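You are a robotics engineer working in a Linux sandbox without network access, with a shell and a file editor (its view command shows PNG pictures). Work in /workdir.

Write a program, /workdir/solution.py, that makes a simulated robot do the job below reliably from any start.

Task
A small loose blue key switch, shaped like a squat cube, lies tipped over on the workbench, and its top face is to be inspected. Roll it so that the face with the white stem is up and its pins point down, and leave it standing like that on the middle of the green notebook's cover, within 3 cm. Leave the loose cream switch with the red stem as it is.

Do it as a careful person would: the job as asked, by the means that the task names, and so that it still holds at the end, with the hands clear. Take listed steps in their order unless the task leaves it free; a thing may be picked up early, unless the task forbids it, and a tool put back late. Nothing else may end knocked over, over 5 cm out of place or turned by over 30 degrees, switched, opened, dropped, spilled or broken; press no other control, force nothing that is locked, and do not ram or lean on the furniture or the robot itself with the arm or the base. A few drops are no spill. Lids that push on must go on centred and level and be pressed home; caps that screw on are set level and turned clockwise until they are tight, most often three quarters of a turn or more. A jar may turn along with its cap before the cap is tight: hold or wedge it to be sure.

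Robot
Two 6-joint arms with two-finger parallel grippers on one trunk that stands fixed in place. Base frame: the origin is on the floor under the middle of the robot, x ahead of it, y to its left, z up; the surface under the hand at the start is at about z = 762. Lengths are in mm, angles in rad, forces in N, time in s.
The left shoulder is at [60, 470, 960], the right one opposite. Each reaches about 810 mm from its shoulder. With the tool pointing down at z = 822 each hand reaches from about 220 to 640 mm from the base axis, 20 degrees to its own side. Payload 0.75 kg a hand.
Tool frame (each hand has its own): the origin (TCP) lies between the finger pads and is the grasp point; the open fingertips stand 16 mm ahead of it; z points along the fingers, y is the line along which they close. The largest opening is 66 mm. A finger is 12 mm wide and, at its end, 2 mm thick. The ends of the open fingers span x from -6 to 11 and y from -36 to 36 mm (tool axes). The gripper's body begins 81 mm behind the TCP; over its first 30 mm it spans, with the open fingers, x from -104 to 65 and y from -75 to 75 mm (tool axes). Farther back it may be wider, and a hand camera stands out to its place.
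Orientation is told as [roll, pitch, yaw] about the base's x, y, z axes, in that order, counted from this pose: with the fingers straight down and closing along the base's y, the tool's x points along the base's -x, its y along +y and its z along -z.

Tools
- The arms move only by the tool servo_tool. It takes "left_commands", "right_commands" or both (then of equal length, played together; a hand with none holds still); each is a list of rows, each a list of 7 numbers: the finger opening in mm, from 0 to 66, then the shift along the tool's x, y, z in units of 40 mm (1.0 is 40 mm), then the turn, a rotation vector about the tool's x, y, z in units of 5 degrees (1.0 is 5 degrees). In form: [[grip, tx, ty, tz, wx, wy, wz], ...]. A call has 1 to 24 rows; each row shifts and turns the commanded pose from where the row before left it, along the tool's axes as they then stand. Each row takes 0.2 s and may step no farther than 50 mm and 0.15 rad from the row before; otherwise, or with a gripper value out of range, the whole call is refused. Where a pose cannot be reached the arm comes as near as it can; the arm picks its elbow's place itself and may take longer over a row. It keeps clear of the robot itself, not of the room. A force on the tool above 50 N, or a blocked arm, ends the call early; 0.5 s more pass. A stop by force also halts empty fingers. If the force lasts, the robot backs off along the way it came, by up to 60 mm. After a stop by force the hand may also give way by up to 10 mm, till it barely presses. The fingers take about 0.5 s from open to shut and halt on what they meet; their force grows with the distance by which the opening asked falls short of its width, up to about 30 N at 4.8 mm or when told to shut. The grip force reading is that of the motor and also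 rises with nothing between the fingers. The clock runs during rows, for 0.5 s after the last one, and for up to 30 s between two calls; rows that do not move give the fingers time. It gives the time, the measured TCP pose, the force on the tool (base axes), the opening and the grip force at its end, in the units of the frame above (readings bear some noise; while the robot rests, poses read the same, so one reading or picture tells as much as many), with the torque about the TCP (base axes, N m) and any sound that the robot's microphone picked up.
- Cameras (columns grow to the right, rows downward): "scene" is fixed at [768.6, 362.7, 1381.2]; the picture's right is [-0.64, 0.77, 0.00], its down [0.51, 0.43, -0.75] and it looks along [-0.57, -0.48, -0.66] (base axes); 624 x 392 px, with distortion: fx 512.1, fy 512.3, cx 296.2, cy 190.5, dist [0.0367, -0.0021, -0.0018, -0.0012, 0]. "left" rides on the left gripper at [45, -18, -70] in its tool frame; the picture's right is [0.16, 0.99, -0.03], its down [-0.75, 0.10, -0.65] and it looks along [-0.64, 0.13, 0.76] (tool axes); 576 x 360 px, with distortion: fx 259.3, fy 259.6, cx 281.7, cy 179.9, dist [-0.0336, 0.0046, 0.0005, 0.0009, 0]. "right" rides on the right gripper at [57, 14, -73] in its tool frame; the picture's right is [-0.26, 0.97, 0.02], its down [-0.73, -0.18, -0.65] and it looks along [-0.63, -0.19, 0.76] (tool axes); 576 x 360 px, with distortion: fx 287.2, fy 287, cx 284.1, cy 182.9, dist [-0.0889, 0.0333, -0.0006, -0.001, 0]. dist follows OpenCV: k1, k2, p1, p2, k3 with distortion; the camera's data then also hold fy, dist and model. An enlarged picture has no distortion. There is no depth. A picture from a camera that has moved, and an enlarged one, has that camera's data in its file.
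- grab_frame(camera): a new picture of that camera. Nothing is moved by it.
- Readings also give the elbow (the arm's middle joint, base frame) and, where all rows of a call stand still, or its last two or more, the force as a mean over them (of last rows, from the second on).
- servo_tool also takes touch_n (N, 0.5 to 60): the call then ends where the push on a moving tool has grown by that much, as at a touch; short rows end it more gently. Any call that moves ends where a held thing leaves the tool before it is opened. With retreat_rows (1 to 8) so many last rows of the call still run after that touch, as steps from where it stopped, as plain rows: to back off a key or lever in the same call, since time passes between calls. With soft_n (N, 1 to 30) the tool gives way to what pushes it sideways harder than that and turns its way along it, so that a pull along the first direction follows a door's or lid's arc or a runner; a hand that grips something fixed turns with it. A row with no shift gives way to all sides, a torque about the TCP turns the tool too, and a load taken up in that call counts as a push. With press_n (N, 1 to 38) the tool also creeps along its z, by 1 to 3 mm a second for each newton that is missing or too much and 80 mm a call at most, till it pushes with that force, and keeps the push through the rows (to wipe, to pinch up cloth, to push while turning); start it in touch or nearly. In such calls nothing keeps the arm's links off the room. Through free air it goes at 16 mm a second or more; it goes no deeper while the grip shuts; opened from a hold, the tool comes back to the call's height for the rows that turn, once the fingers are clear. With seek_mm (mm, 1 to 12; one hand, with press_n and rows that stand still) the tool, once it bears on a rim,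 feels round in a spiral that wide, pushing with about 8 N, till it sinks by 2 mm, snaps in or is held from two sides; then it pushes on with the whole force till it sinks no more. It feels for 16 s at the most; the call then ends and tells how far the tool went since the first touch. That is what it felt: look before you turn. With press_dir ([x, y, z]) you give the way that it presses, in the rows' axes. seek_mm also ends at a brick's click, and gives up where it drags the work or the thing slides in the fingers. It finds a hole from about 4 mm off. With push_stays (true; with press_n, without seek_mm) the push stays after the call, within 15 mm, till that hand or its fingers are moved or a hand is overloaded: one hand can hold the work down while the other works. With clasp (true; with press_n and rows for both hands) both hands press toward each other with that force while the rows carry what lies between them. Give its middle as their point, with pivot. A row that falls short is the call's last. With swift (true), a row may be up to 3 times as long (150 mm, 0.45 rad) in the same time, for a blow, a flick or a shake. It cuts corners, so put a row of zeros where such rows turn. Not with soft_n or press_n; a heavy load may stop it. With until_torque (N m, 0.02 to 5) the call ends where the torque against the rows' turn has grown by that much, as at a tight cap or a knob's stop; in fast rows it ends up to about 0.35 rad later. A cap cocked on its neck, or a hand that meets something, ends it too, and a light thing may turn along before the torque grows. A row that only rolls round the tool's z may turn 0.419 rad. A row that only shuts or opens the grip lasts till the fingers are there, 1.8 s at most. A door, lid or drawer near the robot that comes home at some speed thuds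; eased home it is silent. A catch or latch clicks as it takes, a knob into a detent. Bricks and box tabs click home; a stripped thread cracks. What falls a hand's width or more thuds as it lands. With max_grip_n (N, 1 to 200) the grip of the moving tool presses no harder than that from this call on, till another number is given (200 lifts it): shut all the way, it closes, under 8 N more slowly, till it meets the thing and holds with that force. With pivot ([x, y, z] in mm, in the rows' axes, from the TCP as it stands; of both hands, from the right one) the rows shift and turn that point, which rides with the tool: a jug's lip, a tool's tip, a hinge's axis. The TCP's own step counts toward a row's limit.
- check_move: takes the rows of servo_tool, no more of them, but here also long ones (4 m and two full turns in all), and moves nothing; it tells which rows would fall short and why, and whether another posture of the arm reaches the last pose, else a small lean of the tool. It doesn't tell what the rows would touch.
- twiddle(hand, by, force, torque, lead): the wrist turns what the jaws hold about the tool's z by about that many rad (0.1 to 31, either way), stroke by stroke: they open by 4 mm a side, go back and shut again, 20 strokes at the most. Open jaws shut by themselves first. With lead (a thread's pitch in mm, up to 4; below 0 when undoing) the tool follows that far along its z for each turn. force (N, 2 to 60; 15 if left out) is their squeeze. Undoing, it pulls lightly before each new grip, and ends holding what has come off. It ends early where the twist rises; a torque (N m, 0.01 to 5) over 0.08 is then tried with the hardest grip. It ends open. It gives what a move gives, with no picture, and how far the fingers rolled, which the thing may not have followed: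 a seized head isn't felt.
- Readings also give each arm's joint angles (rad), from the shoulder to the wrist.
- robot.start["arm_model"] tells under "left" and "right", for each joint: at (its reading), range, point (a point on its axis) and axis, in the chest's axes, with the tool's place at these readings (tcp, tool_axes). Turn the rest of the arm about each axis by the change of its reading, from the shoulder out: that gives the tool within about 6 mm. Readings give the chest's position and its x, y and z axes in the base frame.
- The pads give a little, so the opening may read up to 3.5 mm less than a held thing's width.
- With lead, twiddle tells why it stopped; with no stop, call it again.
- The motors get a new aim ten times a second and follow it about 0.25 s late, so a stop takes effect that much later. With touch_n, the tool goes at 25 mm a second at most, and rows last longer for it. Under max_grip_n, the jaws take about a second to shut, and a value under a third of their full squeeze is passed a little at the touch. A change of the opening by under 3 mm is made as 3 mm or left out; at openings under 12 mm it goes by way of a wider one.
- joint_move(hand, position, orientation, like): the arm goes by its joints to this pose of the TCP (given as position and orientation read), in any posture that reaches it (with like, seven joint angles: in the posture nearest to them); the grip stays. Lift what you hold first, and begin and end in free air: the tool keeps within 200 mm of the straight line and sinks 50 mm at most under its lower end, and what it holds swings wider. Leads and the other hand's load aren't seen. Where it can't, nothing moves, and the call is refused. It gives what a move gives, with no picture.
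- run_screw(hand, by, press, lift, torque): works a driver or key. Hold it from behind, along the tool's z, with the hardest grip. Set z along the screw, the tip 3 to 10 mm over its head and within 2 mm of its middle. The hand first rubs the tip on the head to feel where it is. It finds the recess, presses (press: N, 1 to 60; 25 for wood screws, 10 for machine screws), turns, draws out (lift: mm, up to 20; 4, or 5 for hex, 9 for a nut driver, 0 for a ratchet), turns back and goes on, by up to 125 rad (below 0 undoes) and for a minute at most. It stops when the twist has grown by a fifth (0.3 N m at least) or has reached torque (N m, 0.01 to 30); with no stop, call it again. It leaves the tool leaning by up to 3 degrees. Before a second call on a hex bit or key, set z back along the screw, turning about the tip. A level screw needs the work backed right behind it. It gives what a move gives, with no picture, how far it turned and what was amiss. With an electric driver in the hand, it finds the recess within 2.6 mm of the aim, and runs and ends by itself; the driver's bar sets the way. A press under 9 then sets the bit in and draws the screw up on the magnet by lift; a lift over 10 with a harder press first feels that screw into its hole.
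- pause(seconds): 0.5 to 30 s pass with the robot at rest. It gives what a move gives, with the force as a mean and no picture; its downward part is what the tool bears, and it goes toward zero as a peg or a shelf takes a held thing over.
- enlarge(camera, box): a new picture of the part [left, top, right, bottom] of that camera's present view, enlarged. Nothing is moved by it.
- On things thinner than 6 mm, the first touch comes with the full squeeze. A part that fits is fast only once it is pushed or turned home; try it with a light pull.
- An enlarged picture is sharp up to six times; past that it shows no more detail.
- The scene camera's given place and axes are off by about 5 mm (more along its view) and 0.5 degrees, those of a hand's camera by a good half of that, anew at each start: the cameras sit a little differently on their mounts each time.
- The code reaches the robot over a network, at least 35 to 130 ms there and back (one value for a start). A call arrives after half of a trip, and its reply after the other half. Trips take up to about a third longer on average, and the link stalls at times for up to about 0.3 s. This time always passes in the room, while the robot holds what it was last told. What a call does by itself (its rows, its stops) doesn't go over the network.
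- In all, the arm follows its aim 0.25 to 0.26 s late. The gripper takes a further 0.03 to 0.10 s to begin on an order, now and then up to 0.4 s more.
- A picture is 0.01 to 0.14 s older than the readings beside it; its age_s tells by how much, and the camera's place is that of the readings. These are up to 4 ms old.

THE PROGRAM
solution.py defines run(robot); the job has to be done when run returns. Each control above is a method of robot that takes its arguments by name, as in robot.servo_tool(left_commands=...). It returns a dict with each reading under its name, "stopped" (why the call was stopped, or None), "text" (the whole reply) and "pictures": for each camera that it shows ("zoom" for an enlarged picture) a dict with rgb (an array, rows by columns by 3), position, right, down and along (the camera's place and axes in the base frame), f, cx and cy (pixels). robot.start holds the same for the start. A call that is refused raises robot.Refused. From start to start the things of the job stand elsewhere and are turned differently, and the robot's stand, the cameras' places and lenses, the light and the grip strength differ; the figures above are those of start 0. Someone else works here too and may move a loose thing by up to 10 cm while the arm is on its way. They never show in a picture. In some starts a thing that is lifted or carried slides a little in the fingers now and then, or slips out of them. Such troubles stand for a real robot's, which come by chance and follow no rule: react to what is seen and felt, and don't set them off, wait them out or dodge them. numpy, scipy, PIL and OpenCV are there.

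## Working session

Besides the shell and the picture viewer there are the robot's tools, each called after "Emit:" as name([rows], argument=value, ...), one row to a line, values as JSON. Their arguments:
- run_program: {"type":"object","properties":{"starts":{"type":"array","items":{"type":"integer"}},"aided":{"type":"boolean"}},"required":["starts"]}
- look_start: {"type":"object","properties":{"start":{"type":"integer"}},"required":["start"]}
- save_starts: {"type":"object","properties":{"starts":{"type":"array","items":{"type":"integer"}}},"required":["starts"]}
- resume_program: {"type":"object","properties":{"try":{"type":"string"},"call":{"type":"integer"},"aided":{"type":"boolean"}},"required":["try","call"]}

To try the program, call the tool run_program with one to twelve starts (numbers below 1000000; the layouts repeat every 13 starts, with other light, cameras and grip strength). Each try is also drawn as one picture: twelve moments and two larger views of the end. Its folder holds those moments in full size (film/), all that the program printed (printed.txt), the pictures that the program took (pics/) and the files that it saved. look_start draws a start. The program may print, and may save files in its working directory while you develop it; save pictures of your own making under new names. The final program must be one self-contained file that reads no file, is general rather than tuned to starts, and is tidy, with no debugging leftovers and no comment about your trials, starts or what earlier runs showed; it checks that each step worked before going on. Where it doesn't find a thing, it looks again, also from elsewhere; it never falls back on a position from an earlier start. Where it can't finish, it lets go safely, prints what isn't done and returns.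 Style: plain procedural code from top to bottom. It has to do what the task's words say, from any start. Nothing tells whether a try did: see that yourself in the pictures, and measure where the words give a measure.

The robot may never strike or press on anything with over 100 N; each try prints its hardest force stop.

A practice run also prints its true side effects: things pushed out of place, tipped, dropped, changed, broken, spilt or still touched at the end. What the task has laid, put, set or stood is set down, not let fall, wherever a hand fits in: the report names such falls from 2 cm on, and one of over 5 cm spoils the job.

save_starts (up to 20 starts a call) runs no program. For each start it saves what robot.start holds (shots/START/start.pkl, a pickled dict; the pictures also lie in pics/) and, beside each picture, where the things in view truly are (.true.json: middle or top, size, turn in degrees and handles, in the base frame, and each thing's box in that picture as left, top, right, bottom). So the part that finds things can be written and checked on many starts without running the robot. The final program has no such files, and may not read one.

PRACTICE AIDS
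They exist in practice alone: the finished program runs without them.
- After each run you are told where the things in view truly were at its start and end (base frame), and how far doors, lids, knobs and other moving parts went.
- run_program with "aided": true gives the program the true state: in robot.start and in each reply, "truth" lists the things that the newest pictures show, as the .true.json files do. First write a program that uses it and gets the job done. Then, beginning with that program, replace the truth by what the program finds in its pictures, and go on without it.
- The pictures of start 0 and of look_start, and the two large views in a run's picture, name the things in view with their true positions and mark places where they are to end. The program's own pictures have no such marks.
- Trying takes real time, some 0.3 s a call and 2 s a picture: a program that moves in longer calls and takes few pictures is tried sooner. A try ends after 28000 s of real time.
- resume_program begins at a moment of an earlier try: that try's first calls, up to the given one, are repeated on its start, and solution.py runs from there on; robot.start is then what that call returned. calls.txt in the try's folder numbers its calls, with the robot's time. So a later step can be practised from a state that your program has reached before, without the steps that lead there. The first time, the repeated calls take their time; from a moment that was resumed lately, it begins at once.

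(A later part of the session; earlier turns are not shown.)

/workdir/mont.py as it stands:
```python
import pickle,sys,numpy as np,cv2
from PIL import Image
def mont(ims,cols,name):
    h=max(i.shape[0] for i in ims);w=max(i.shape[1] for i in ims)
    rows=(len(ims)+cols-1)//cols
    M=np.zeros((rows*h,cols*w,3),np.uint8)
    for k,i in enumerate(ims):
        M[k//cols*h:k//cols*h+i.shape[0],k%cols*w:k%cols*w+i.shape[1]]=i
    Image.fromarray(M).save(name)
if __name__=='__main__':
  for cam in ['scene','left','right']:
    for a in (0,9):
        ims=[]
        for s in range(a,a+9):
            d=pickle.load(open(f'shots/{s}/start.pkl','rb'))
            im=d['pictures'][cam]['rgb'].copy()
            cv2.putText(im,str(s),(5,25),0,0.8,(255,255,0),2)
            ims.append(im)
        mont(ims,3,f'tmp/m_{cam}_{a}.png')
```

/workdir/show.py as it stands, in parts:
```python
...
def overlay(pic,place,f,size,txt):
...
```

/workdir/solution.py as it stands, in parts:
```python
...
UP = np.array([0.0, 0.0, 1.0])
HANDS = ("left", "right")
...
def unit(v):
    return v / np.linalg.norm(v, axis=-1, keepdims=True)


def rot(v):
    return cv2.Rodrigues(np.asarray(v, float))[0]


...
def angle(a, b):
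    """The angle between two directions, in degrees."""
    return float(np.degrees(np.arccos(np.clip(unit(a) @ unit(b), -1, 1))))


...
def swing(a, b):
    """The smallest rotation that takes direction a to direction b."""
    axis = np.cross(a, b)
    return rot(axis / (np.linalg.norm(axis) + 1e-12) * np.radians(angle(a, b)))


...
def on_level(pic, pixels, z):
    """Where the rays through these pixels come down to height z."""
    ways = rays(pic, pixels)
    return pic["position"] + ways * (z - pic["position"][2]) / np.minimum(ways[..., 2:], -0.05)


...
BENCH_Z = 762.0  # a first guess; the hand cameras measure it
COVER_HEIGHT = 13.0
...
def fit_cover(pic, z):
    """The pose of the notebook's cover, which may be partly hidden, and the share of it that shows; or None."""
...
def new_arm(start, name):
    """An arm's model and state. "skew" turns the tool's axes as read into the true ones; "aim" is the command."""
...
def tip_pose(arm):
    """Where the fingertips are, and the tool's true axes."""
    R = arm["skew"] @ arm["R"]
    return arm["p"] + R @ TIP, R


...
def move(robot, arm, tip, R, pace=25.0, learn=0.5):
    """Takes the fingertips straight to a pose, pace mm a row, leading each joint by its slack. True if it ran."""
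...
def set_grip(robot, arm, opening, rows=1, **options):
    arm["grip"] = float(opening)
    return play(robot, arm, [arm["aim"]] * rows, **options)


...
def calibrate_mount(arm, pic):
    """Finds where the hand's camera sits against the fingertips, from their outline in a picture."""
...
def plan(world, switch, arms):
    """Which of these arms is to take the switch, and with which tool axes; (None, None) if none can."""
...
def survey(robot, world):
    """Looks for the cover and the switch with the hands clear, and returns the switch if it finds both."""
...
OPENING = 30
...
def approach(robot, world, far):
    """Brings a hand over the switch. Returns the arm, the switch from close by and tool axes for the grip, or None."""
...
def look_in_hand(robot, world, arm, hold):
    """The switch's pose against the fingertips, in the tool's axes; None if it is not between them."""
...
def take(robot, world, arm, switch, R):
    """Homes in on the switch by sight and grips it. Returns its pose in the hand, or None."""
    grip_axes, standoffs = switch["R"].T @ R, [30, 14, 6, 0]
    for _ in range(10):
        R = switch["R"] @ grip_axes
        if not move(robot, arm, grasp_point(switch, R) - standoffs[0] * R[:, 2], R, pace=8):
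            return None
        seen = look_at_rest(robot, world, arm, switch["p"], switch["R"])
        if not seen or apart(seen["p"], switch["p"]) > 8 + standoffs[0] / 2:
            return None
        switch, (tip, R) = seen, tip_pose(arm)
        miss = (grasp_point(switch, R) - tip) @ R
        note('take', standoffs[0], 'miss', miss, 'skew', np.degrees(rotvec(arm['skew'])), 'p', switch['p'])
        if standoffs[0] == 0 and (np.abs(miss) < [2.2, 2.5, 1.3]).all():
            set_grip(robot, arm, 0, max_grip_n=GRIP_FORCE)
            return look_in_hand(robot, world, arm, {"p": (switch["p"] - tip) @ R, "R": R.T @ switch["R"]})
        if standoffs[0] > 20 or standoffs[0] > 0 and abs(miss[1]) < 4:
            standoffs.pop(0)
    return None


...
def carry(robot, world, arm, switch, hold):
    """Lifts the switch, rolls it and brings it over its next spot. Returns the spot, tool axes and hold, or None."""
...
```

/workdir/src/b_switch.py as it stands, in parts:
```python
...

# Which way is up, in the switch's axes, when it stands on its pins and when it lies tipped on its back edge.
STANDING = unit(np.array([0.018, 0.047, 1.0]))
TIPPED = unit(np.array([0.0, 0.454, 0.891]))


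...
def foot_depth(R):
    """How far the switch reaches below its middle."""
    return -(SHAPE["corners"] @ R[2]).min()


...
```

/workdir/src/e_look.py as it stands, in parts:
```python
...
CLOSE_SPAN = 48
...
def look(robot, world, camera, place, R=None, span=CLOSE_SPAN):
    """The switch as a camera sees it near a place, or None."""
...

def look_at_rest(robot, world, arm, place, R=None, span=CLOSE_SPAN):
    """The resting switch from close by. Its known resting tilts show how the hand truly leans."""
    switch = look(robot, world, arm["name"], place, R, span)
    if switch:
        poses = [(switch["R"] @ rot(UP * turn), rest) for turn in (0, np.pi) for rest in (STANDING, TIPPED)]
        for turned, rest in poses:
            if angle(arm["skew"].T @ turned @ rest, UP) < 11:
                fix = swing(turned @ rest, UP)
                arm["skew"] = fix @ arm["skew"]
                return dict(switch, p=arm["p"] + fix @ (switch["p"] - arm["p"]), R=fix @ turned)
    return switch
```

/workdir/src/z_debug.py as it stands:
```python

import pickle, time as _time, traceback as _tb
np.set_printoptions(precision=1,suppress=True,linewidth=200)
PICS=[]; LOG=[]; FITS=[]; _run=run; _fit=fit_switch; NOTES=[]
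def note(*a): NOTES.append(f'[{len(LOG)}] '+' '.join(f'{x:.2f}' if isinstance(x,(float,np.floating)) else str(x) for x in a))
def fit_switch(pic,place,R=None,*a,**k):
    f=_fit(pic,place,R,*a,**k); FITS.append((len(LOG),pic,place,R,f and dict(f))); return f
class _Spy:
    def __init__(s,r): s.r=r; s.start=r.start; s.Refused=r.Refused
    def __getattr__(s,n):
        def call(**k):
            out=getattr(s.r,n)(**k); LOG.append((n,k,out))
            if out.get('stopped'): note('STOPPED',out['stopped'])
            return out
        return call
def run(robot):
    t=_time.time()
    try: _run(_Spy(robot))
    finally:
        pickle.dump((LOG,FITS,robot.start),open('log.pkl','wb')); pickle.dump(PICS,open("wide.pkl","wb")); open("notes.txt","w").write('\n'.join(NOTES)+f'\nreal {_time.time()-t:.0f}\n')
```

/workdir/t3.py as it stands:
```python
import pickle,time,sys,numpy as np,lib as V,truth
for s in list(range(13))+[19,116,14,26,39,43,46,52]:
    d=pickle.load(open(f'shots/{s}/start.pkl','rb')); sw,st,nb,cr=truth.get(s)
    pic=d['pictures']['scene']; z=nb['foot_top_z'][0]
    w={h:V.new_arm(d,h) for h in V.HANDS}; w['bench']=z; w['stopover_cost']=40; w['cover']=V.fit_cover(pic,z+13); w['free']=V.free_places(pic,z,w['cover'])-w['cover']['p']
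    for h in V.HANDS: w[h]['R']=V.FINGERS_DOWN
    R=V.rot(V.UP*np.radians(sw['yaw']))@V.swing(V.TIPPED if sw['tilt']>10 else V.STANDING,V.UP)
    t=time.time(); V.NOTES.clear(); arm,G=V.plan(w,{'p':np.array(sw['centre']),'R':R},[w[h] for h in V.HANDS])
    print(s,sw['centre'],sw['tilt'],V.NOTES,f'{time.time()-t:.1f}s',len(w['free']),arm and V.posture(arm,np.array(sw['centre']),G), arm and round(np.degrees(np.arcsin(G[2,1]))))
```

```bash
cd /workdir && sed 's/array//g' runs/010_start2/notes.txt | egrep 'dz|held|take 0|near' | cut -c1-220 | head -60; echo; egrep 'dz' runs/010_start3/notes.txt; OMP_NUM_THREADS=1 python3 - <<'EOF'
import pickle,show
from mont import mont
LOG,FITS,st=pickle.load(open('runs/010_start2/log.pkl','rb'))
ims=[]
w=lambda n:[l[2]['right_grip_width'] for l in LOG[:n] if l[0]=='servo_tool'][-1]
for i,f in enumerate(FITS):
    if i>3 and i+1<len(FITS) and (w(f[0])<20)!=(w(FITS[i+1][0])<20):
        ims+=[show.overlay(g[1],g[2],g[4],200,str(g[0])) for g in FITS[i:i+2]]
mont(ims,8,'tmp/a.png')
EOF
```

```text
[10] near [ 304.6 -166.3  763.5] tilt 27.00 yaw 167.37 score 0.92 skew [ 0.  -1.2  0. ]
[12] near [ 303.6 -165.5  763.2] tilt 27.00 yaw 167.47 score 0.93 skew [-0.4 -1.2  0. ]
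[20] take 0 miss [-0.5  0.8  0.5] skew [-0.  -1.2  0. ] p [ 303.1 -164.3  763.4]
[22] held [-0.1 -0.2 -2.7] up [-0.9 23.4 -6.2] w 14.30 score 0.78
[24] held [-0.2 -0.2 -2.5] up [-1.  23.5 -6.3] w 14.30 score 0.76
[27] held [-0.7 -0.2 -2.1] up [ 0.6 -0.4  0. ] w 14.30 score 0.76
[39] dz [-2.4 -1.5 -0.6 -0.8 -2.1 -1.9 -1.3 -0.7 -0.3] F [ 5.   5.4  6.1  3.   6.   6.7  7.1  6.9  9.4 12.6] at -2.07
[41] held [-0.3 -0.2 -2.5] up [-0.5  1.4 -0.1] w 14.30 score 0.83
[53] take 0 miss [-0.2  0.4 -0.2] skew [-0.  -1.2  0. ] p [ 430.5 -328.1  774.4]
[55] held [ 0.9  0.3 -1.8] up [24.3 -2.9 -5.8] w 14.60 score 0.79
[57] held [ 0.5  0.3 -1.4] up [24.  -4.6 -5.7] w 14.60 score 0.75
[60] held [ 0.9  0.3 -2.1] up [ 1.  0. -0.] w 14.60 score 0.74
[69] dz [-0.3 -2.3 -1.  -2.5 -0.2 -0.2] F [4.5 3.3 5.5 6.8 4.8 5.3 6.5] at 1.81
[73] held [ 0.6  0.3 -1.5] up [-0.2  0.4 -0. ] w 14.30 score 0.75
[85] take 0 miss [-1.   0.3  0.3] skew [-0.  -1.2  0. ] p [ 424.9 -322.3  774.8]
[87] held [-1.4  0.2 -1.6] up [23.7 -3.3 -5.5] w 14.60 score 0.84
[89] held [-1.9  0.1 -0.8] up [23.3 -3.8 -5.4] w 14.60 score 0.80
[92] held [-1.8  0.1 -1.1] up [ 0.9 -0.7  0. ] w 14.60 score 0.72
[102] dz [-1.7 -1.5 -2.8 -1.9 -0.9 -0.6 -0. ] F [6.7 5.8 7.4 6.5 6.4 4.4 7.3 8.5] at 0.77
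[104] held [-2.1  0.1 -0.6] up [-0.2  0.8 -0. ] w 14.60 score 0.73
[116] take 0 miss [0.7 1.  0.8] skew [-0.  -1.2  0. ] p [ 425.2 -322.1  774.7]
[118] held [ 0.6  0.3 -1.2] up [25.2 -3.4 -6.3] w 14.60 score 0.85
[120] held [ 0.2  0.3 -0.8] up [24.7 -4.1 -6. ] w 14.60 score 0.80
[123] held [ 0.1  0.3 -0.5] up [ 1.  -0.4 -0. ] w 14.60 score 0.73
[134] dz [-1.9 -2.  -1.  -1.3 -0.4 -2.2 -0.1 -0. ] F [ 5.3  6.3  4.5  6.4  5.9  6.5  5.3  5.8 12.5] at 0.20
[138] held [-0.2  0.1  0.3] up [-1.8  1.  -0. ] w 14.30 score 0.80
[150] take 0 miss [ 0.4 -0.4 -0.5] skew [-0.  -1.2  0. ] p [ 428.2 -320.5  774.7]
[152] held [ 0.1  0.2 -2.2] up [24.5 -2.7 -6. ] w 14.60 score 0.86
[154] held [-0.6  0.2 -1.4] up [24.4 -3.5 -5.9] w 14.60 score 0.80
[157] held [-0.5  0.1 -1.6] up [ 0.8 -0.4 -0. ] w 14.60 score 0.71
[160] held [-0.5  0.2 -1.6] up [ 0.1 -0.1  0. ] w 14.60 score 0.72
[170] dz [-0.9 -1.4 -1.9 -2.1 -1.6 -0.3  0.1] F [ 6.1  5.4  6.1  5.8  6.2  7.1  7.3 10.4] at 1.39
[174] held [-0.9  0.  -0.8] up [-1.4  0.6 -0. ] w 14.60 score 0.74
[186] take 0 miss [0.3 1.  1. ] skew [-1.1 -0.7  0. ] p [ 416.1 -316.7  775.1]
[188] held [ 1.6  0.2 -1.5] up [ 7.9 -1.  -0.6] w 14.30 score 0.82
[190] held [ 1.3  0.2 -1.3] up [ 7.7 -1.8 -0.6] w 14.30 score 0.79
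[193] held [ 1.3  0.2 -1.2] up [ 0.1 -0.   0. ] w 14.30 score 0.81
[205] dz [-1.  -1.6 -2.4 -0.9 -2.  -0.9 -1.5 -0.7 -0.1] F [ 6.8  5.8  4.8  5.6  5.8  6.7  6.   5.9  8.2 10.9] at -1.75
[207] held [ 1.2  0.1 -0.9] up [-0.6 -2.   0.1] w 13.90 score 0.86
[219] take 0 miss [-1.5 -0.4 -0.6] skew [-0.9 -0.7  0. ] p [ 420.  -320.8  775. ]
[221] held [-0.1  0.1 -2.1] up [ 4.9 -0.5 -0.3] w 14.30 score 0.88
[223] held [-0.4  0.1 -1.9] up [ 4.7 -1.4 -0.2] w 14.30 score 0.84
[226] held [-0.4  0.1 -2. ] up [-0.3 -1.   0. ] w 14.30 score 0.76
[237] dz [-1.1 -1.7 -1.6 -0.9 -1.6 -1.9 -1.9  0. ] F [ 5.4  5.3  5.9  3.   4.8  4.6  7.2  6.5 10.3] at -1.05
[239] held [-0.2  0.1 -1.9] up [ 0.2  5.6 -0.5] w 14.30 score 0.83
[251] take 0 miss [2.6 1.2 0.5] skew [-1.3 -0.4  0. ] p [ 418.7 -318.2  774.7]
[253] take 0 miss [0.1 1.8 0.6] skew [-0.9 -0.2  0. ] p [ 418.7 -317.9  774.6]
[255] held [-1.1 -0.1 -1.1] up [ 0.8  0.9 -0.1] w 14.30 score 0.83
[257] held [-1.3 -0.1 -1. ] up [ 1.2  0.1 -0. ] w 14.30 score 0.79
[260] held [-1.3 -0.1 -1.2] up [ 0.5 -1.   0. ] w 14.30 score 0.75
[272] dz [-1.7 -1.9 -1.2 -0.8 -2.2 -0.3 -2.7 -0.5  0. ] F [ 7.3  6.   5.4  4.3  5.4  6.6  6.7  7.   7.  11.5] at -1.99
[276] held [-1.1 -0.1 -1.1] up [-0.6 -2.4  0.1] w 14.30 score 0.83
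[288] take 0 miss [-0.6  0.4  0.4] skew [ 1.6 -3.2 -0. ] p [ 425.3 -317.8  773.6]
[290] held [ 1.1 -0.2 -3.1] up [-1.  19.  -4.2] w 14.30 score 0.80
[292] held [ 1.7 -0.3 -2.8] up [-0.6 26.4 -7.9] w 14.30 score 0.69
[295] held [ 0.9 -0.2 -2.9] up [-1.1  7.  -0.7] w 14.30 score 0.82
[305] dz [-2.8 -0.2 -1.2 -2.3 -1.5 -0.2  0. ] F [5.2 5.1 6.1 7.  6.6 4.9 4.9 7.2] at 0.95
[309] held [ 0.9 -0.2 -2.9] up [ 0.   4.3 -0.4] w 14.30 score 0.86
[321] take 0 miss [0.6 0.6 0.5] skew [-1.  -0.6 -0. ] p [ 423.8 -322.8  775.1]
[323] held [ 2.6 -0.1 -1.8] up [-1.  22.8 -5.9] w 14.30 score 0.81

[34] dz [-0.5 -2.3  0.1  0.   0. ] F [5.3 3.  5.5 4.6 6.9 6.8] at 4.94
[62] dz [-0.6 -1.4 -0.3 -0.1] F [2.9 3.1 3.9 6.1 6.5] at 5.82
[95] dz [-0.3  0.6 -2.1  0.  -0.4] F [ 4.3  4.7 -5.6  5.9  7.3  9.9] at 5.36
[123] dz [ 0.4 -1.8 -0.7  0. ] F [4.2 3.7 4.6 6.7 6.2] at 5.52
[153] dz [-1.6 -0.9 -0.  -0.2] F [3.  4.2 4.3 5.4 7.3] at 5.73
[182] dz [-2.3 -0.3 -0.1] F [6.2 2.5 3.4 5.2] at 6.48
[208] dz [-0.1  0. ] F [6.3 7.9 8. ] at 10.29
[233] dz [0. 0. 0. 0. 0. 0. 0. 0. 0. 0. 0. 0. 0. 0. 0. 0. 0. 0. 0. 0. 0. 0.] F [-5.7 -5.7 -5.7 -5.7 -5.7 -5.7 -5.7 -5.7 -5.7 -5.7 -5.7 -5.7 -5.7 -5.7 -5.7 -5.7 -5.7 -5.7 -5.7 -5.7 -5.7 -5.7 -5.7] at 17.94
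[264] dz [-2.1  0.  -1.2 -0.5  0.1] F [3.  2.4 3.2 5.  5.3 7.4] at 4.91
[296] dz [ 0.5 -2.2 -0.1  0.2 -0.1 -0.5] F [2.5 2.9 5.8 5.6 4.3 4.6 8.6] at 5.41
```

View /workdir/tmp/a.png

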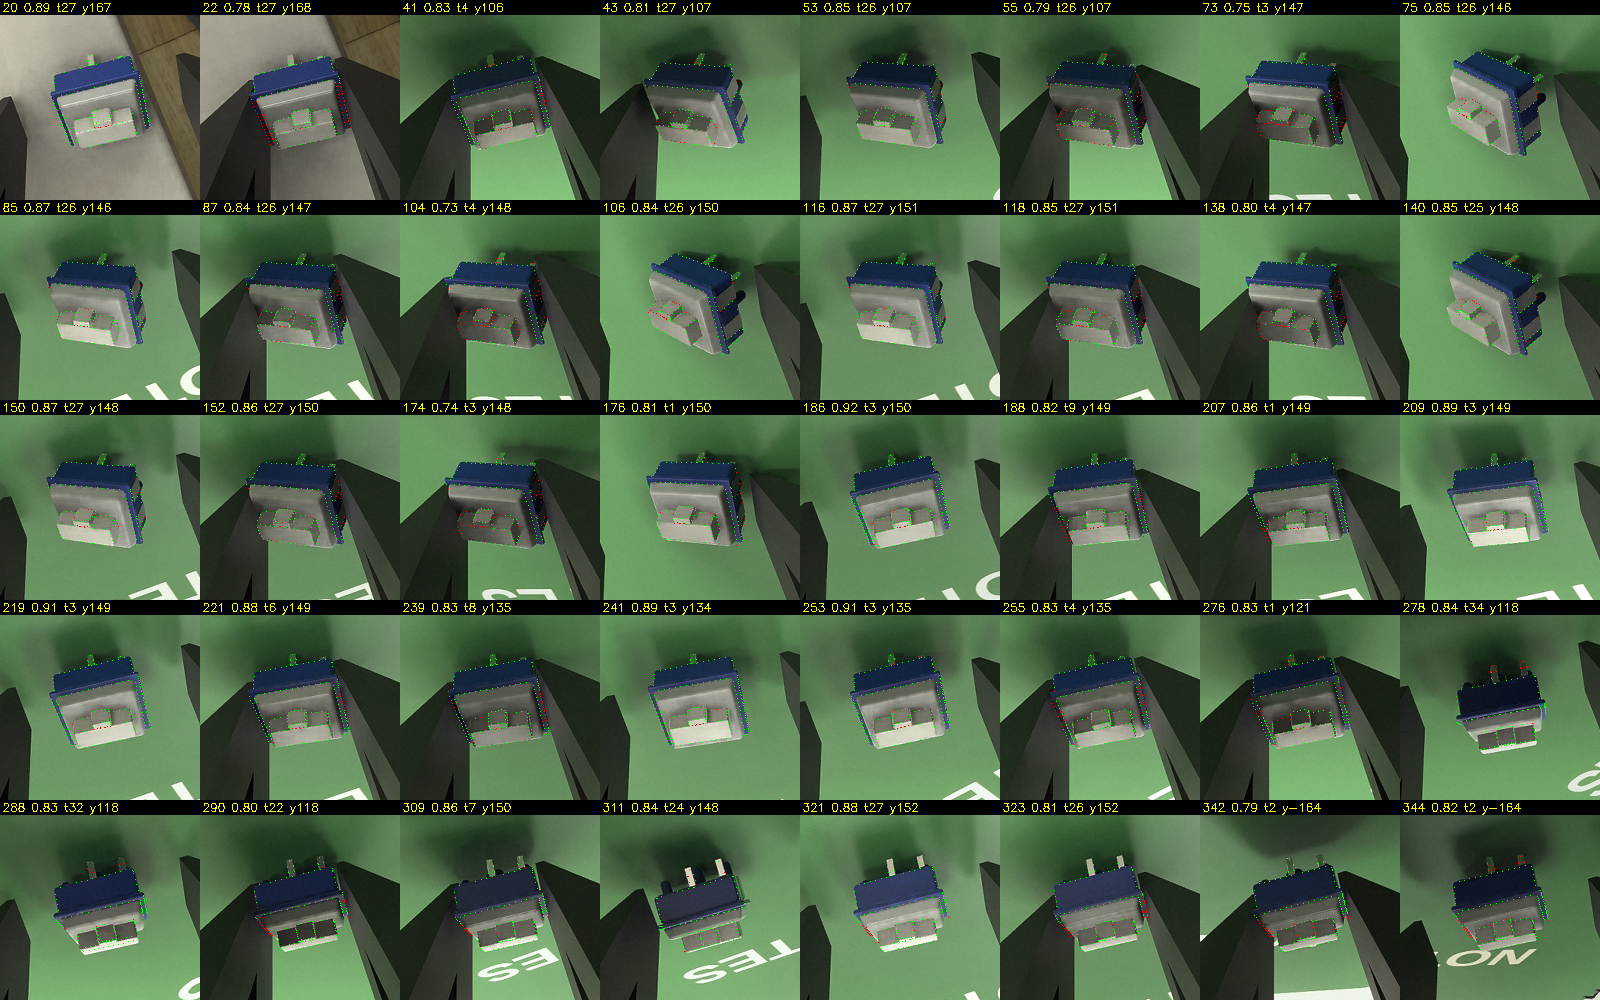

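```bash
cd /workdir && python3 - <<'EOF'
s=open('src/b_switch.py').read()
s=s.replace('''# Which way is up, in the switch's axes, when it stands on its pins and when it lies tipped on its back edge.
STANDING = unit(np.array([0.018, 0.047, 1.0]))
TIPPED = unit(np.array([0.0, 0.454, 0.891]))
''','''# Which way is up, in the switch's axes, when it stands on post and pins and when it lies tipped on an edge.
STANDING = unit(np.array([0.018, 0.047, 1.0]))
TIPPED = unit(np.array([[0.0, 0.454, 0.891], [0.446, 0.0, 0.895]]))
''')
open('src/b_switch.py','w').write(s)
s=open('src/e_look.py').read()
a=s.index('def look_at_rest(')
s=s[:a]+'''def seen_edge_on(switch):
    """True where the camera sees so little of the switch's top that its tilt is uncertain."""
    return 66 < angle(switch["eye"] - switch["p"], switch["R"][:, 2]) < 100


def look_at_rest(robot, world, arm, place, R=None, span=CLOSE_SPAN):
    """The resting switch from close by. Its known resting tilts show how the hand truly leans."""
    switch = look(robot, world, arm["name"], place, R, span)
    if not switch:
        return None
    for turn, rest in product((0, np.pi), (STANDING, *TIPPED)):
        turned = switch["R"] @ rot(UP * turn)
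        if angle(arm["skew"].T @ turned @ rest, UP) < 11:
            level = swing(turned @ rest, UP)
            fix = np.eye(3) if seen_edge_on(switch) else level
            arm["skew"] = fix @ arm["skew"]
            return dict(switch, p=arm["p"] + fix @ (switch["p"] - arm["p"]), R=level @ turned)
    return switch

'''
open('src/e_look.py','w').write(s)
EOF
sed -i 's/V.TIPPED if/V.TIPPED[0] if/' t3.py
cat > src/x_exp.py <<'EOF'

def run(robot):
    scene = robot.start["pictures"]["scene"]
    world = {"bench": BENCH_Z, "scene_shift": np.zeros(3), "cover": fit_cover(scene, BENCH_Z + COVER_HEIGHT),
             "last_seen": on_level(scene, np.array([scene["cx"], scene["cy"]]), BENCH_Z), "handled": False, "stopover_cost": 400}
    for name in HANDS:
        world[name] = new_arm(robot.start, name)
        calibrate_mount(world[name], robot.start["pictures"][name])
    arm, switch, R = approach(robot, world, survey(robot, world))
    rng = np.random.default_rng(int(arm['q'][0] * 1e4))
    for i in range(30):
        hold = take(robot, world, arm, switch, R)
        if not hold: print('lost'); return
        if i == 0:
            spot, R, hold = carry(robot, world, arm, switch, hold); h = 5; bias = np.zeros(2)
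        else:
            spot = np.append(world['cover']['p'][:2], switch['p'][2] - foot_depth(switch['R']))
            tip, R = tip_pose(arm); move(robot, arm, tip + 12 * UP, R, pace=8)
            R = swing(R @ hold['R'] @ STANDING, UP) @ R; move(robot, arm, spot + 14 * UP, R)
            hold = look_in_hand(robot, world, arm, hold)
            if not hold: print('lost'); return
            h = rng.choice([1.0, 2.0, 3.5]); bias = np.array([rng.uniform(-5, 7), rng.uniform(-6, 9)])
        up = unit(STANDING + np.append(np.radians(bias), 0))
        R = swing(R @ hold['R'] @ up, UP) @ R
        base = spot + foot_depth(R @ hold["R"]) * UP - R @ hold["p"]
        move(robot, arm, base + (h + 3) * UP, R); move(robot, arm, base + h * UP, R, learn=0)
        t0, R0 = tip_pose(arm); p0 = t0 + R0 @ hold['p']
        set_grip(robot, arm, OPENING)
        tip, R = tip_pose(arm)
        move(robot, arm, tip - 16 * R[:, 2], R, pace=8)
        switch = look_at_rest(robot, world, arm, p0, R @ hold['R'])
        note('RES', p0[2] - foot_depth(R0 @ hold['R']) - spot[2], *(57.3 * ((R0 @ hold['R'])[2] - STANDING))[:2], *(57.3 * (switch['R'][2] - STANDING))[:2], *(57.3 * R0[2, :2]), np.linalg.norm(tip - t0))
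        arm, R = plan(world, switch, [arm])
EOF
cat src/[a-g]_*.py src/x_exp.py src/z_debug.py | sed 's/\[30, 14, 6, 0\]/[12, 0]/; s/pickle.dump((LOG,FITS,robot.start),open(.log.pkl.,.wb.)); //' > solution.py
```

```text
(no output)
```

Emit:
run_program(starts=[2,3,6,5], aided=true)

```text
start 2: the program ran to its end; ended at 484 s after 448 calls; force stops 0; side effects: the hand isn't clear of spare low; picture: runs/011_start2/film.png
truly, at the start (base frame, mm): spare low key switch middle [301.0, -164.0, 763.0], turned 167.0 degrees; notebook middle [422.0, -328.0, 764.0], turned -19.0 degrees; key stem middle [302.0, -161.0, 768.0], slid to -0.0 (shut 0.0, open 3.0); spare key switch middle [449.0, 141.0, 765.0], turned -47.0 degrees; alcohol bottle cap middle [423.0, -564.0, 876.0], turned 9.0 degrees; alcohol bottle middle [423.0, -564.0, 819.0], turned 9.0 degrees; row four number one low key switch middle [634.0, -37.0, 773.0], turned 81.0 degrees; row four number two low key switch middle [637.0, -19.0, 773.0], turned 81.0 degrees; row four number three low key switch middle [639.0, -1.0, 773.0], turned 81.0 degrees; row four number four low key switch middle [642.0, 17.0, 773.0], turned 81.0 degrees; row four number five low key switch middle [645.0, 35.0, 773.0], turned 81.0 degrees; row three number one key switch middle [653.0, -31.0, 772.0], turned 81.0 degrees; row four number six low key switch middle [648.0, 53.0, 773.0], turned 81.0 degrees; row three number two key switch middle [658.0, -4.0, 772.0], turned 81.0 degrees; row three number three key switch middle [660.0, 14.0, 772.0], turned 81.0 degrees; row four number seven low key switch middle [651.0, 72.0, 773.0], turned 81.0 degrees
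truly, at the end (base frame, mm): spare low key switch middle [425.0, -324.0, 776.0], turned 93.0 degrees; notebook middle [423.0, -316.0, 764.0], turned -19.0 degrees; key stem middle [426.0, -324.0, 782.0], slid to -0.0 (shut 0.0, open 3.0); alcohol bottle middle [423.0, -564.0, 819.0], turned 9.0 degrees; alcohol bottle cap middle [423.0, -564.0, 876.0], turned 9.0 degrees; diode tray middle [692.0, -285.0, 765.0], turned -93.0 degrees; black test lead middle [650.0, -481.0, 765.0]; red test lead middle [619.0, -617.0, 765.0]; row four number one low key switch middle [634.0, -37.0, 773.0], turned 81.0 degrees; row four number two low key switch middle [637.0, -19.0, 773.0], turned 81.0 degrees; row three number one key switch middle [653.0, -31.0, 772.0], turned 81.0 degrees; row two number one key switch middle [671.0, -38.0, 772.0], turned 81.0 degrees; test lead plug middle [735.0, -543.0, 799.0], turned -93.0 degrees; row one number one key switch middle [688.0, -45.0, 772.0], turned 81.0 degrees; row four number three low key switch middle [639.0, -1.0, 773.0], turned 81.0 degrees; row three number two key switch middle [658.0, -4.0, 772.0], turned 81.0 degrees
truly, parts that move: key stem slides from 0 (shut) to 3 (open) mm: -0 at the start, -0 to -0 on the way, -0 at the end

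start 3: the program ran to its end; ended at 167 s after 150 calls; force stops 0; side effects: the hand isn't clear of spare low; picture: runs/011_start3/film.png
truly, at the start (base frame, mm): spare low key switch middle [384.0, 213.0, 757.0], turned -32.0 degrees; notebook middle [396.0, -26.0, 759.0], turned 62.0 degrees; key stem middle [383.0, 210.0, 763.0], slid to -0.0 (shut 0.0, open 3.0); key stem middle [421.0, 185.0, 768.0], slid to -0.0 (shut 0.0, open 4.0); spare key switch middle [421.0, 185.0, 760.0], turned -97.0 degrees; row four number twelve low key switch middle [639.0, 207.0, 768.0], turned 83.0 degrees; row four number eleven low key switch middle [637.0, 189.0, 768.0], turned 83.0 degrees; row four number ten low key switch middle [635.0, 171.0, 768.0], turned 83.0 degrees; row three number eleven key switch middle [657.0, 205.0, 766.0], turned 83.0 degrees; row four number nine low key switch middle [633.0, 153.0, 768.0], turned 83.0 degrees; row three number ten key switch middle [655.0, 187.0, 766.0], turned 83.0 degrees; row three number nine key switch middle [653.0, 169.0, 766.0], turned 83.0 degrees; row four number eight low key switch middle [631.0, 135.0, 768.0], turned 83.0 degrees; row four number one low key switch middle [616.0, 7.0, 768.0], turned 83.0 degrees; row two number eleven key switch middle [675.0, 199.0, 766.0], turned 83.0 degrees; row three number eight key switch middle [651.0, 151.0, 766.0], turned 83.0 degrees
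truly, at the end (base frame, mm): spare low key switch middle [384.0, -40.0, 771.0], turned 20.0 degrees; notebook middle [399.0, -25.0, 759.0], turned 62.0 degrees; key stem middle [385.0, -43.0, 776.0], slid to -0.0 (shut 0.0, open 3.0); key stem middle [421.0, 185.0, 768.0], slid to -0.0 (shut 0.0, open 4.0); spare key switch middle [421.0, 185.0, 760.0], turned -97.0 degrees; row four number one low key switch middle [616.0, 7.0, 768.0], turned 83.0 degrees; row four number two low key switch middle [618.0, 26.0, 768.0], turned 83.0 degrees; row four number three low key switch middle [620.0, 44.0, 768.0], turned 83.0 degrees; row three number one key switch middle [635.0, 14.0, 766.0], turned 83.0 degrees; row four number four low key switch middle [622.0, 62.0, 768.0], turned 83.0 degrees; row three number two key switch middle [638.0, 42.0, 766.0], turned 83.0 degrees; row four number five low key switch middle [624.0, 80.0, 768.0], turned 83.0 degrees; row two number one key switch middle [653.0, 7.0, 766.0], turned 83.0 degrees; row three number three key switch middle [640.0, 60.0, 766.0], turned 83.0 degrees; alcohol bottle cap middle [512.0, -433.0, 871.0], turned -125.0 degrees; row four number six low key switch middle [626.0, 98.0, 768.0], turned 83.0 degrees
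truly, parts that move: key stem slides from 0 (shut) to 3 (open) mm: -0 at the start, -0 to -0 on the way, -0 at the end; key stem slides from 0 (shut) to 4 (open) mm: -0 at the start, -0 to -0 on the way, -0 at the end
lost

start 6: the program ran to its end; ended at 520 s after 455 calls; force stops 0; side effects: the hand isn't clear of spare low; picture: runs/011_start6/film.png
truly, at the start (base frame, mm): spare low key switch middle [457.0, -151.0, 764.0], turned 70.0 degrees; notebook middle [401.0, -441.0, 765.0], turned -32.0 degrees; alcohol bottle cap middle [424.0, -686.0, 877.0], turned -162.0 degrees; key stem middle [460.0, -152.0, 769.0], slid to -0.0 (shut 0.0, open 3.0); spare key switch middle [466.0, 147.0, 766.0], turned -141.0 degrees; alcohol bottle middle [424.0, -686.0, 820.0], turned -162.0 degrees; row four number one low key switch middle [604.0, 10.0, 774.0], turned 48.0 degrees; row four number two low key switch middle [616.0, 24.0, 774.0], turned 48.0 degrees; row three number one key switch middle [624.0, 5.0, 772.0], turned 48.0 degrees; row four number three low key switch middle [629.0, 37.0, 774.0], turned 48.0 degrees; row two number one key switch middle [635.0, -11.0, 772.0], turned 48.0 degrees; row three number two key switch middle [642.0, 25.0, 772.0], turned 48.0 degrees; row one number one key switch middle [645.0, -27.0, 773.0], turned 48.0 degrees; row four number four low key switch middle [641.0, 51.0, 774.0], turned 48.0 degrees; row two number two key switch middle [650.0, 6.0, 772.0], turned 48.0 degrees; row one number two key switch middle [657.0, -13.0, 773.0], turned 48.0 degrees
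truly, at the end (base frame, mm): spare low key switch middle [404.0, -443.0, 777.0], turned 78.0 degrees; notebook middle [403.0, -445.0, 765.0], turned -32.0 degrees; key stem middle [407.0, -444.0, 782.0], slid to -0.0 (shut 0.0, open 3.0); alcohol bottle middle [424.0, -686.0, 820.0], turned -162.0 degrees; alcohol bottle cap middle [424.0, -686.0, 877.0], turned -162.0 degrees; red test lead middle [647.0, -559.0, 766.0]; black test lead middle [675.0, -438.0, 766.0]; diode tray middle [717.0, -288.0, 766.0], turned -89.0 degrees; test lead plug middle [759.0, -502.0, 800.0], turned -91.0 degrees; test lead plug middle [759.0, -532.0, 800.0], turned -91.0 degrees; test probe middle [776.0, -613.0, 765.0], turned -44.0 degrees; multimeter dial middle [810.0, -518.0, 794.0], turned to 0.0 degrees (shut 0.0, open 120.0); solder wire middle [682.0, -142.0, 765.0], turned -91.0 degrees; multimeter middle [822.0, -519.0, 777.0], turned -91.0 degrees; spare key switch middle [466.0, 147.0, 766.0], turned -141.0 degrees; test probe middle [854.0, -404.0, 765.0], turned -7.0 degrees
truly, parts that move: key stem slides from 0 (shut) to 3 (open) mm: -0 at the start, -0 to -0 on the way, -0 at the end; multimeter dial turns from 0 (shut) to 120 (open) degrees: 0 at the start, 0 to 0 on the way, 0 at the end

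start 5: the program ran to its end; ended at 543 s after 511 calls; force stops 0; side effects: the hand isn't clear of spare low; picture: runs/011_start5/film.png
truly, at the start (base frame, mm): spare low key switch middle [284.0, -11.0, 771.0], turned -33.0 degrees; notebook middle [327.0, -249.0, 773.0], turned -1.0 degrees; key stem middle [416.0, 142.0, 782.0], slid to -0.0 (shut 0.0, open 4.0); spare key switch middle [416.0, 142.0, 774.0], turned -74.0 degrees; row four number one low key switch middle [552.0, 11.0, 782.0], turned 42.0 degrees; row four number two low key switch middle [566.0, 23.0, 782.0], turned 42.0 degrees; row three number one key switch middle [571.0, 4.0, 780.0], turned 42.0 degrees; row four number three low key switch middle [580.0, 36.0, 782.0], turned 42.0 degrees; row two number one key switch middle [580.0, -13.0, 780.0], turned 42.0 degrees; row three number two key switch middle [592.0, 22.0, 780.0], turned 42.0 degrees; row wire middle [576.0, 85.0, 770.0], turned -96.0 degrees; row four number four low key switch middle [593.0, 48.0, 782.0], turned 42.0 degrees; row one number one key switch middle [589.0, -30.0, 780.0], turned 42.0 degrees; row two number two key switch middle [597.0, 2.0, 780.0], turned 42.0 degrees; alcohol bottle cap middle [392.0, -616.0, 885.0], turned -129.0 degrees; row three number three key switch middle [605.0, 34.0, 780.0], turned 42.0 degrees
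truly, at the end (base frame, mm): spare low key switch middle [323.0, -243.0, 785.0], turned -66.0 degrees; notebook middle [325.0, -242.0, 773.0], turned -1.0 degrees; key stem middle [320.0, -245.0, 790.0], slid to -0.0 (shut 0.0, open 3.0); diode tray middle [621.0, -303.0, 773.0], turned -89.0 degrees; black test lead middle [551.0, -461.0, 774.0]; row one number one key switch middle [589.0, -30.0, 780.0], turned 42.0 degrees; row four number one low key switch middle [552.0, 11.0, 782.0], turned 42.0 degrees; row two number one key switch middle [580.0, -13.0, 780.0], turned 42.0 degrees; row three number one key switch middle [571.0, 4.0, 780.0], turned 42.0 degrees; row one number two key switch middle [603.0, -17.0, 780.0], turned 42.0 degrees; row four number two low key switch middle [566.0, 23.0, 782.0], turned 42.0 degrees; row two number two key switch middle [597.0, 2.0, 780.0], turned 42.0 degrees; row one number three key switch middle [616.0, -5.0, 780.0], turned 42.0 degrees; row three number two key switch middle [592.0, 22.0, 780.0], turned 42.0 degrees; row four number three low key switch middle [580.0, 36.0, 782.0], turned 42.0 degrees; row two number three key switch middle [611.0, 14.0, 780.0], turned 42.0 degrees
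truly, parts that move: key stem slides from 0 (shut) to 4 (open) mm: -0 at the start, -0 to -0 on the way, -0 at the end; key stem slides from 0 (shut) to 3 (open) mm: -0 at the start, -0 to -0 on the way, -0 at the end
```

```bash
cd /workdir && ls runs | tail -4; cat > t4.py <<'EOF'
import sys,glob,numpy as np,cv2
im=np.full((520,1500,3),255,np.uint8); A=[]
for k,d in enumerate(sys.argv[1:]):
    a=np.array([[float(v) for v in l.split()[2:]] for l in open(d+'/notes.txt') if 'RES' in l]).reshape(-1,8)[1:]
    print(d,len(a),(np.hypot(a[:,3],a[:,4])>10).sum(),open(d+'/notes.txt').read()[-10:].strip()); A+=list(a)
for j in range(3):
    cv2.line(im,(j*500,280),(j*500+490,280),(180,180,180)); cv2.line(im,(j*500+230,0),(j*500+230,520),(180,180,180)); cv2.circle(im,(j*500+230,280),125,(200,200,200))
    cv2.putText(im,['gap<1.4','1.4-2.7','>2.7'][j],(j*500+5,20),0,.6,(0,0,0))
for r in A:
    j=int(r[0]>1.4)+int(r[0]>2.7); u=(int(j*500+230+25*r[1]),int(280-25*r[2])); bad=np.hypot(r[3],r[4])>10
    cv2.circle(im,u,5,(0,0,255) if bad else (0,160,0),-1); cv2.putText(im,f'{r[0]:.1f}',(u[0]+6,u[1]),0,.35,(0,0,0))
    if bad: cv2.line(im,u,(int(u[0]+r[3]),int(u[1]-r[4])),(0,0,255))
cv2.imwrite('tmp/a.png',im)
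EOF
python3 t4.py runs/011_*
```

```text
011_start2
011_start3
011_start5
011_start6
runs/011_start2 29 13 real 548
runs/011_start3 8 5 real 207
runs/011_start5 29 17 real 609
runs/011_start6 29 22 real 591
```

View /workdir/tmp/a.png

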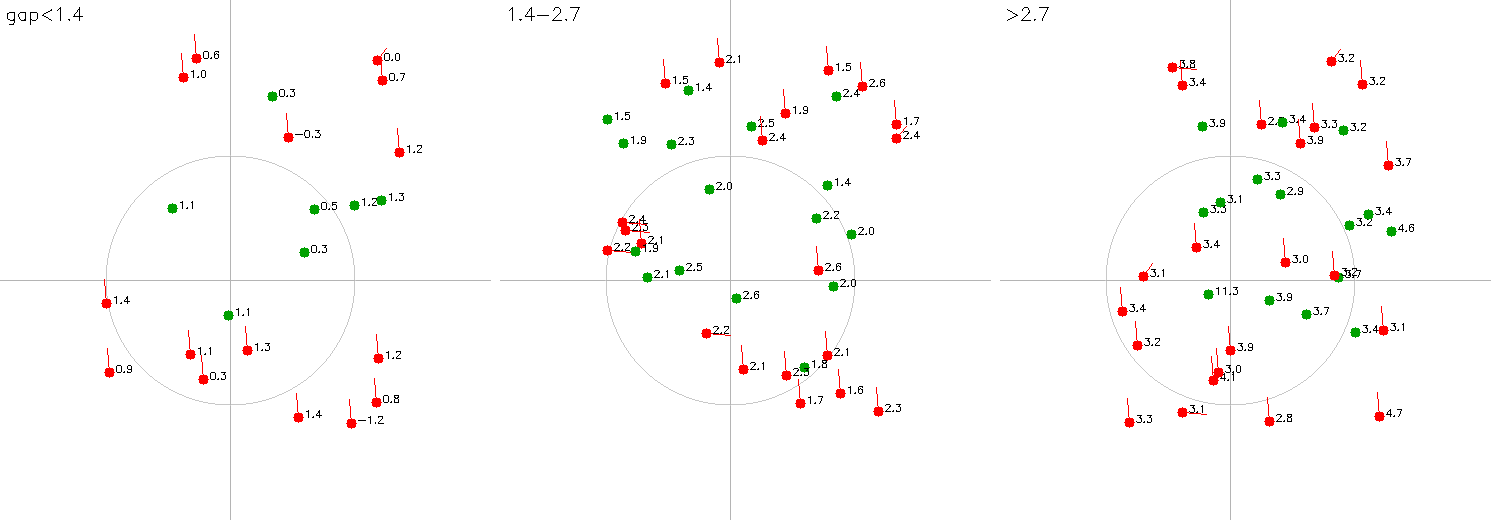

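```bash
cd /workdir && grep -h RES runs/011_*/notes.txt | awk '{print $6,$7}' | sort | uniq -c | sort -rn; grep RES runs/011_start3/notes.txt; tail -14 runs/011_start3/notes.txt; grep -h 'take 0' runs/011_*/notes.txt | wc -l; grep -h STOP runs/011_*/notes.txt; grep -h 'held' runs/011_*/notes.txt | awk '{print $NF}' | sort -n | head -5; grep -h 'held' runs/011_start6/notes.txt | sed -n 5,24p
```

```text
     47 -1.03 23.32
     18 -0.00 -0.00
     10 0.00 -0.00
      7 0.00 0.00
      7 -0.00 0.00
      6 24.53 -2.69
      1 9.23 12.87
      1 9.20 11.12
      1 9.08 11.49
      1 10.51 11.10
[28] RES 7.07 0.20 -0.10 -0.00 -0.00 -12.02 3.05 1.47
[42] RES 3.08 6.13 -2.03 -1.03 23.32 -15.04 7.41 0.80
[56] RES 3.80 -2.30 8.52 24.53 -2.69 -22.07 -1.65 0.22
[74] RES 1.27 0.69 -2.82 -1.03 23.32 -13.69 6.90 1.27
[90] RES 0.27 1.69 7.33 0.00 0.00 -22.42 3.06 0.34
[104] RES 2.59 0.25 -0.75 0.00 -0.00 -15.32 3.37 0.64
[120] RES 3.40 2.11 6.30 -0.00 0.00 -5.62 3.33 1.61
[134] RES 4.74 5.97 -5.46 -1.03 23.32 -18.56 7.76 0.34
[148] RES 4.13 -0.68 -4.03 -1.03 23.32 -33.23 -0.33 1.55
[120] plan left cost 9.81 pitch/lean [-12.   1.] to [0. 0. 0.]
[122] take 12 miss [-0.7  2.4 10.2] skew [ 5.1 -1.4  0. ] p [393.  -32.2 775.3]
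[124] take 0 miss [ 0.4  0.1 -0.5] skew [ 5.5 -1.9  0. ] p [392.9 -32.4 775. ]
[126] held [ 0.7  0.4 -1.8] up [ 0.1  1.7 -0.1] w 14.40 score 0.81
[129] held [ 0.7  0.4 -1.8] up [-0.1 -0.4  0. ] w 14.40 score 0.83
[134] RES 4.74 5.97 -5.46 -1.03 23.32 -18.56 7.76 0.34
[134] plan left cost 48.65 pitch/lean [-6. -0.] to [0. 0. 0.]
[136] take 12 miss [-3.  -1.1 14. ] skew [ 5.8 -1.8  0. ] p [390.6 -37.7 773.5]
[138] take 0 miss [ 1.8  0.3 -0.1] skew [ 5.7 -1.7  0. ] p [390.3 -38.1 773.9]
[140] held [ 3.6  0.5 -1.7] up [-1.  22.1 -5.6] w 14.20 score 0.78
[143] held [ 3.8  0.5 -1.9] up [ 0.8  2.  -0.1] w 14.20 score 0.88
[148] RES 4.13 -0.68 -4.03 -1.03 23.32 -33.23 -0.33 1.55
[148] plan left cost 48.83 pitch/lean [-6.  0.] to [0. 0. 0.]
real 207
114
0.60
0.61
0.61
0.63
0.63
[39] held [-2.1 -0.1 -1.4] up [12.4  3.3 -1.9] w 14.20 score 0.79
[42] held [-2.3 -0.2 -1.2] up [-0.2 -1.2  0. ] w 14.20 score 0.78
[53] held [ 0.3 -0.3 -2.9] up [24.3 -2.7 -5.8] w 14.30 score 0.70
[56] held [ 0.  -0.5 -2.5] up [ 0.1 -0.  -0. ] w 14.30 score 0.76
[67] held [-1.4 -0.4 -2.7] up [-1.5 24.2 -6.6] w 14.30 score 0.76
[70] held [-2.  -0.6 -2.2] up [ 0.1 -1.6  0.1] w 14.30 score 0.87
[83] held [-1.1 -0.4 -2. ] up [ 0.4  0.6 -0. ] w 14.30 score 0.84
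[86] held [-1.2 -0.4 -1.9] up [ 0.5  0.2 -0. ] w 14.30 score 0.85
[97] held [-3.7 -1.  -1.5] up [-1.2 22.5 -5.8] w 14.20 score 0.81
[100] held [-3.8 -0.9 -1.4] up [ 0.4  0.3 -0. ] w 14.20 score 0.76
[113] held [-0.4 -0.5 -0.7] up [-1.3 23.9 -6.5] w 14.30 score 0.77
[116] held [-0.7 -0.5 -0.4] up [-0.2 -0.8  0. ] w 14.30 score 0.88
[127] held [-1.4 -0.5 -2.5] up [-1.1 24.  -6.5] w 14.30 score 0.80
[130] held [-1.8 -0.5 -2.4] up [ 0.5 -0.6  0. ] w 14.30 score 0.86
[143] held [ 0.4 -0.5 -2.5] up [-1.2 24.6 -6.9] w 14.30 score 0.76
[146] held [ 0.  -0.5 -2.3] up [-0.2 -1.4  0.1] w 14.30 score 0.85
[157] held [ 0.4 -0.5 -2.4] up [-1.7 24.2 -6.6] w 14.30 score 0.74
[160] held [ 0.1 -0.5 -2.3] up [ 0.2 -1.   0. ] w 14.30 score 0.85
[171] held [-0.8 -0.5 -2.8] up [-1.2 24.3 -6.7] w 14.30 score 0.77
[174] held [-1.3 -0.6 -2.3] up [-0.2 -1.5  0.1] w 14.30 score 0.86
```

```bash
cd /workdir && ls runs/011_start3/pics | tail -4; tail -3 runs/011_start3/calls.txt | cut -c1-300; python3 -c "
import glob,numpy as np
from PIL import Image
from mont import mont
mont([np.array(Image.open(f).convert('RGB')) for f in sorted(glob.glob('runs/011_start3/pics/*.png'))[-3:]],3,'tmp/a.png')"
```

```text
170_zoom.json
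170_zoom.png
173_zoom.json
173_zoom.png
148 164.4 s enlarge
149 167.2 s servo_tool
150 167.2 s enlarge
```

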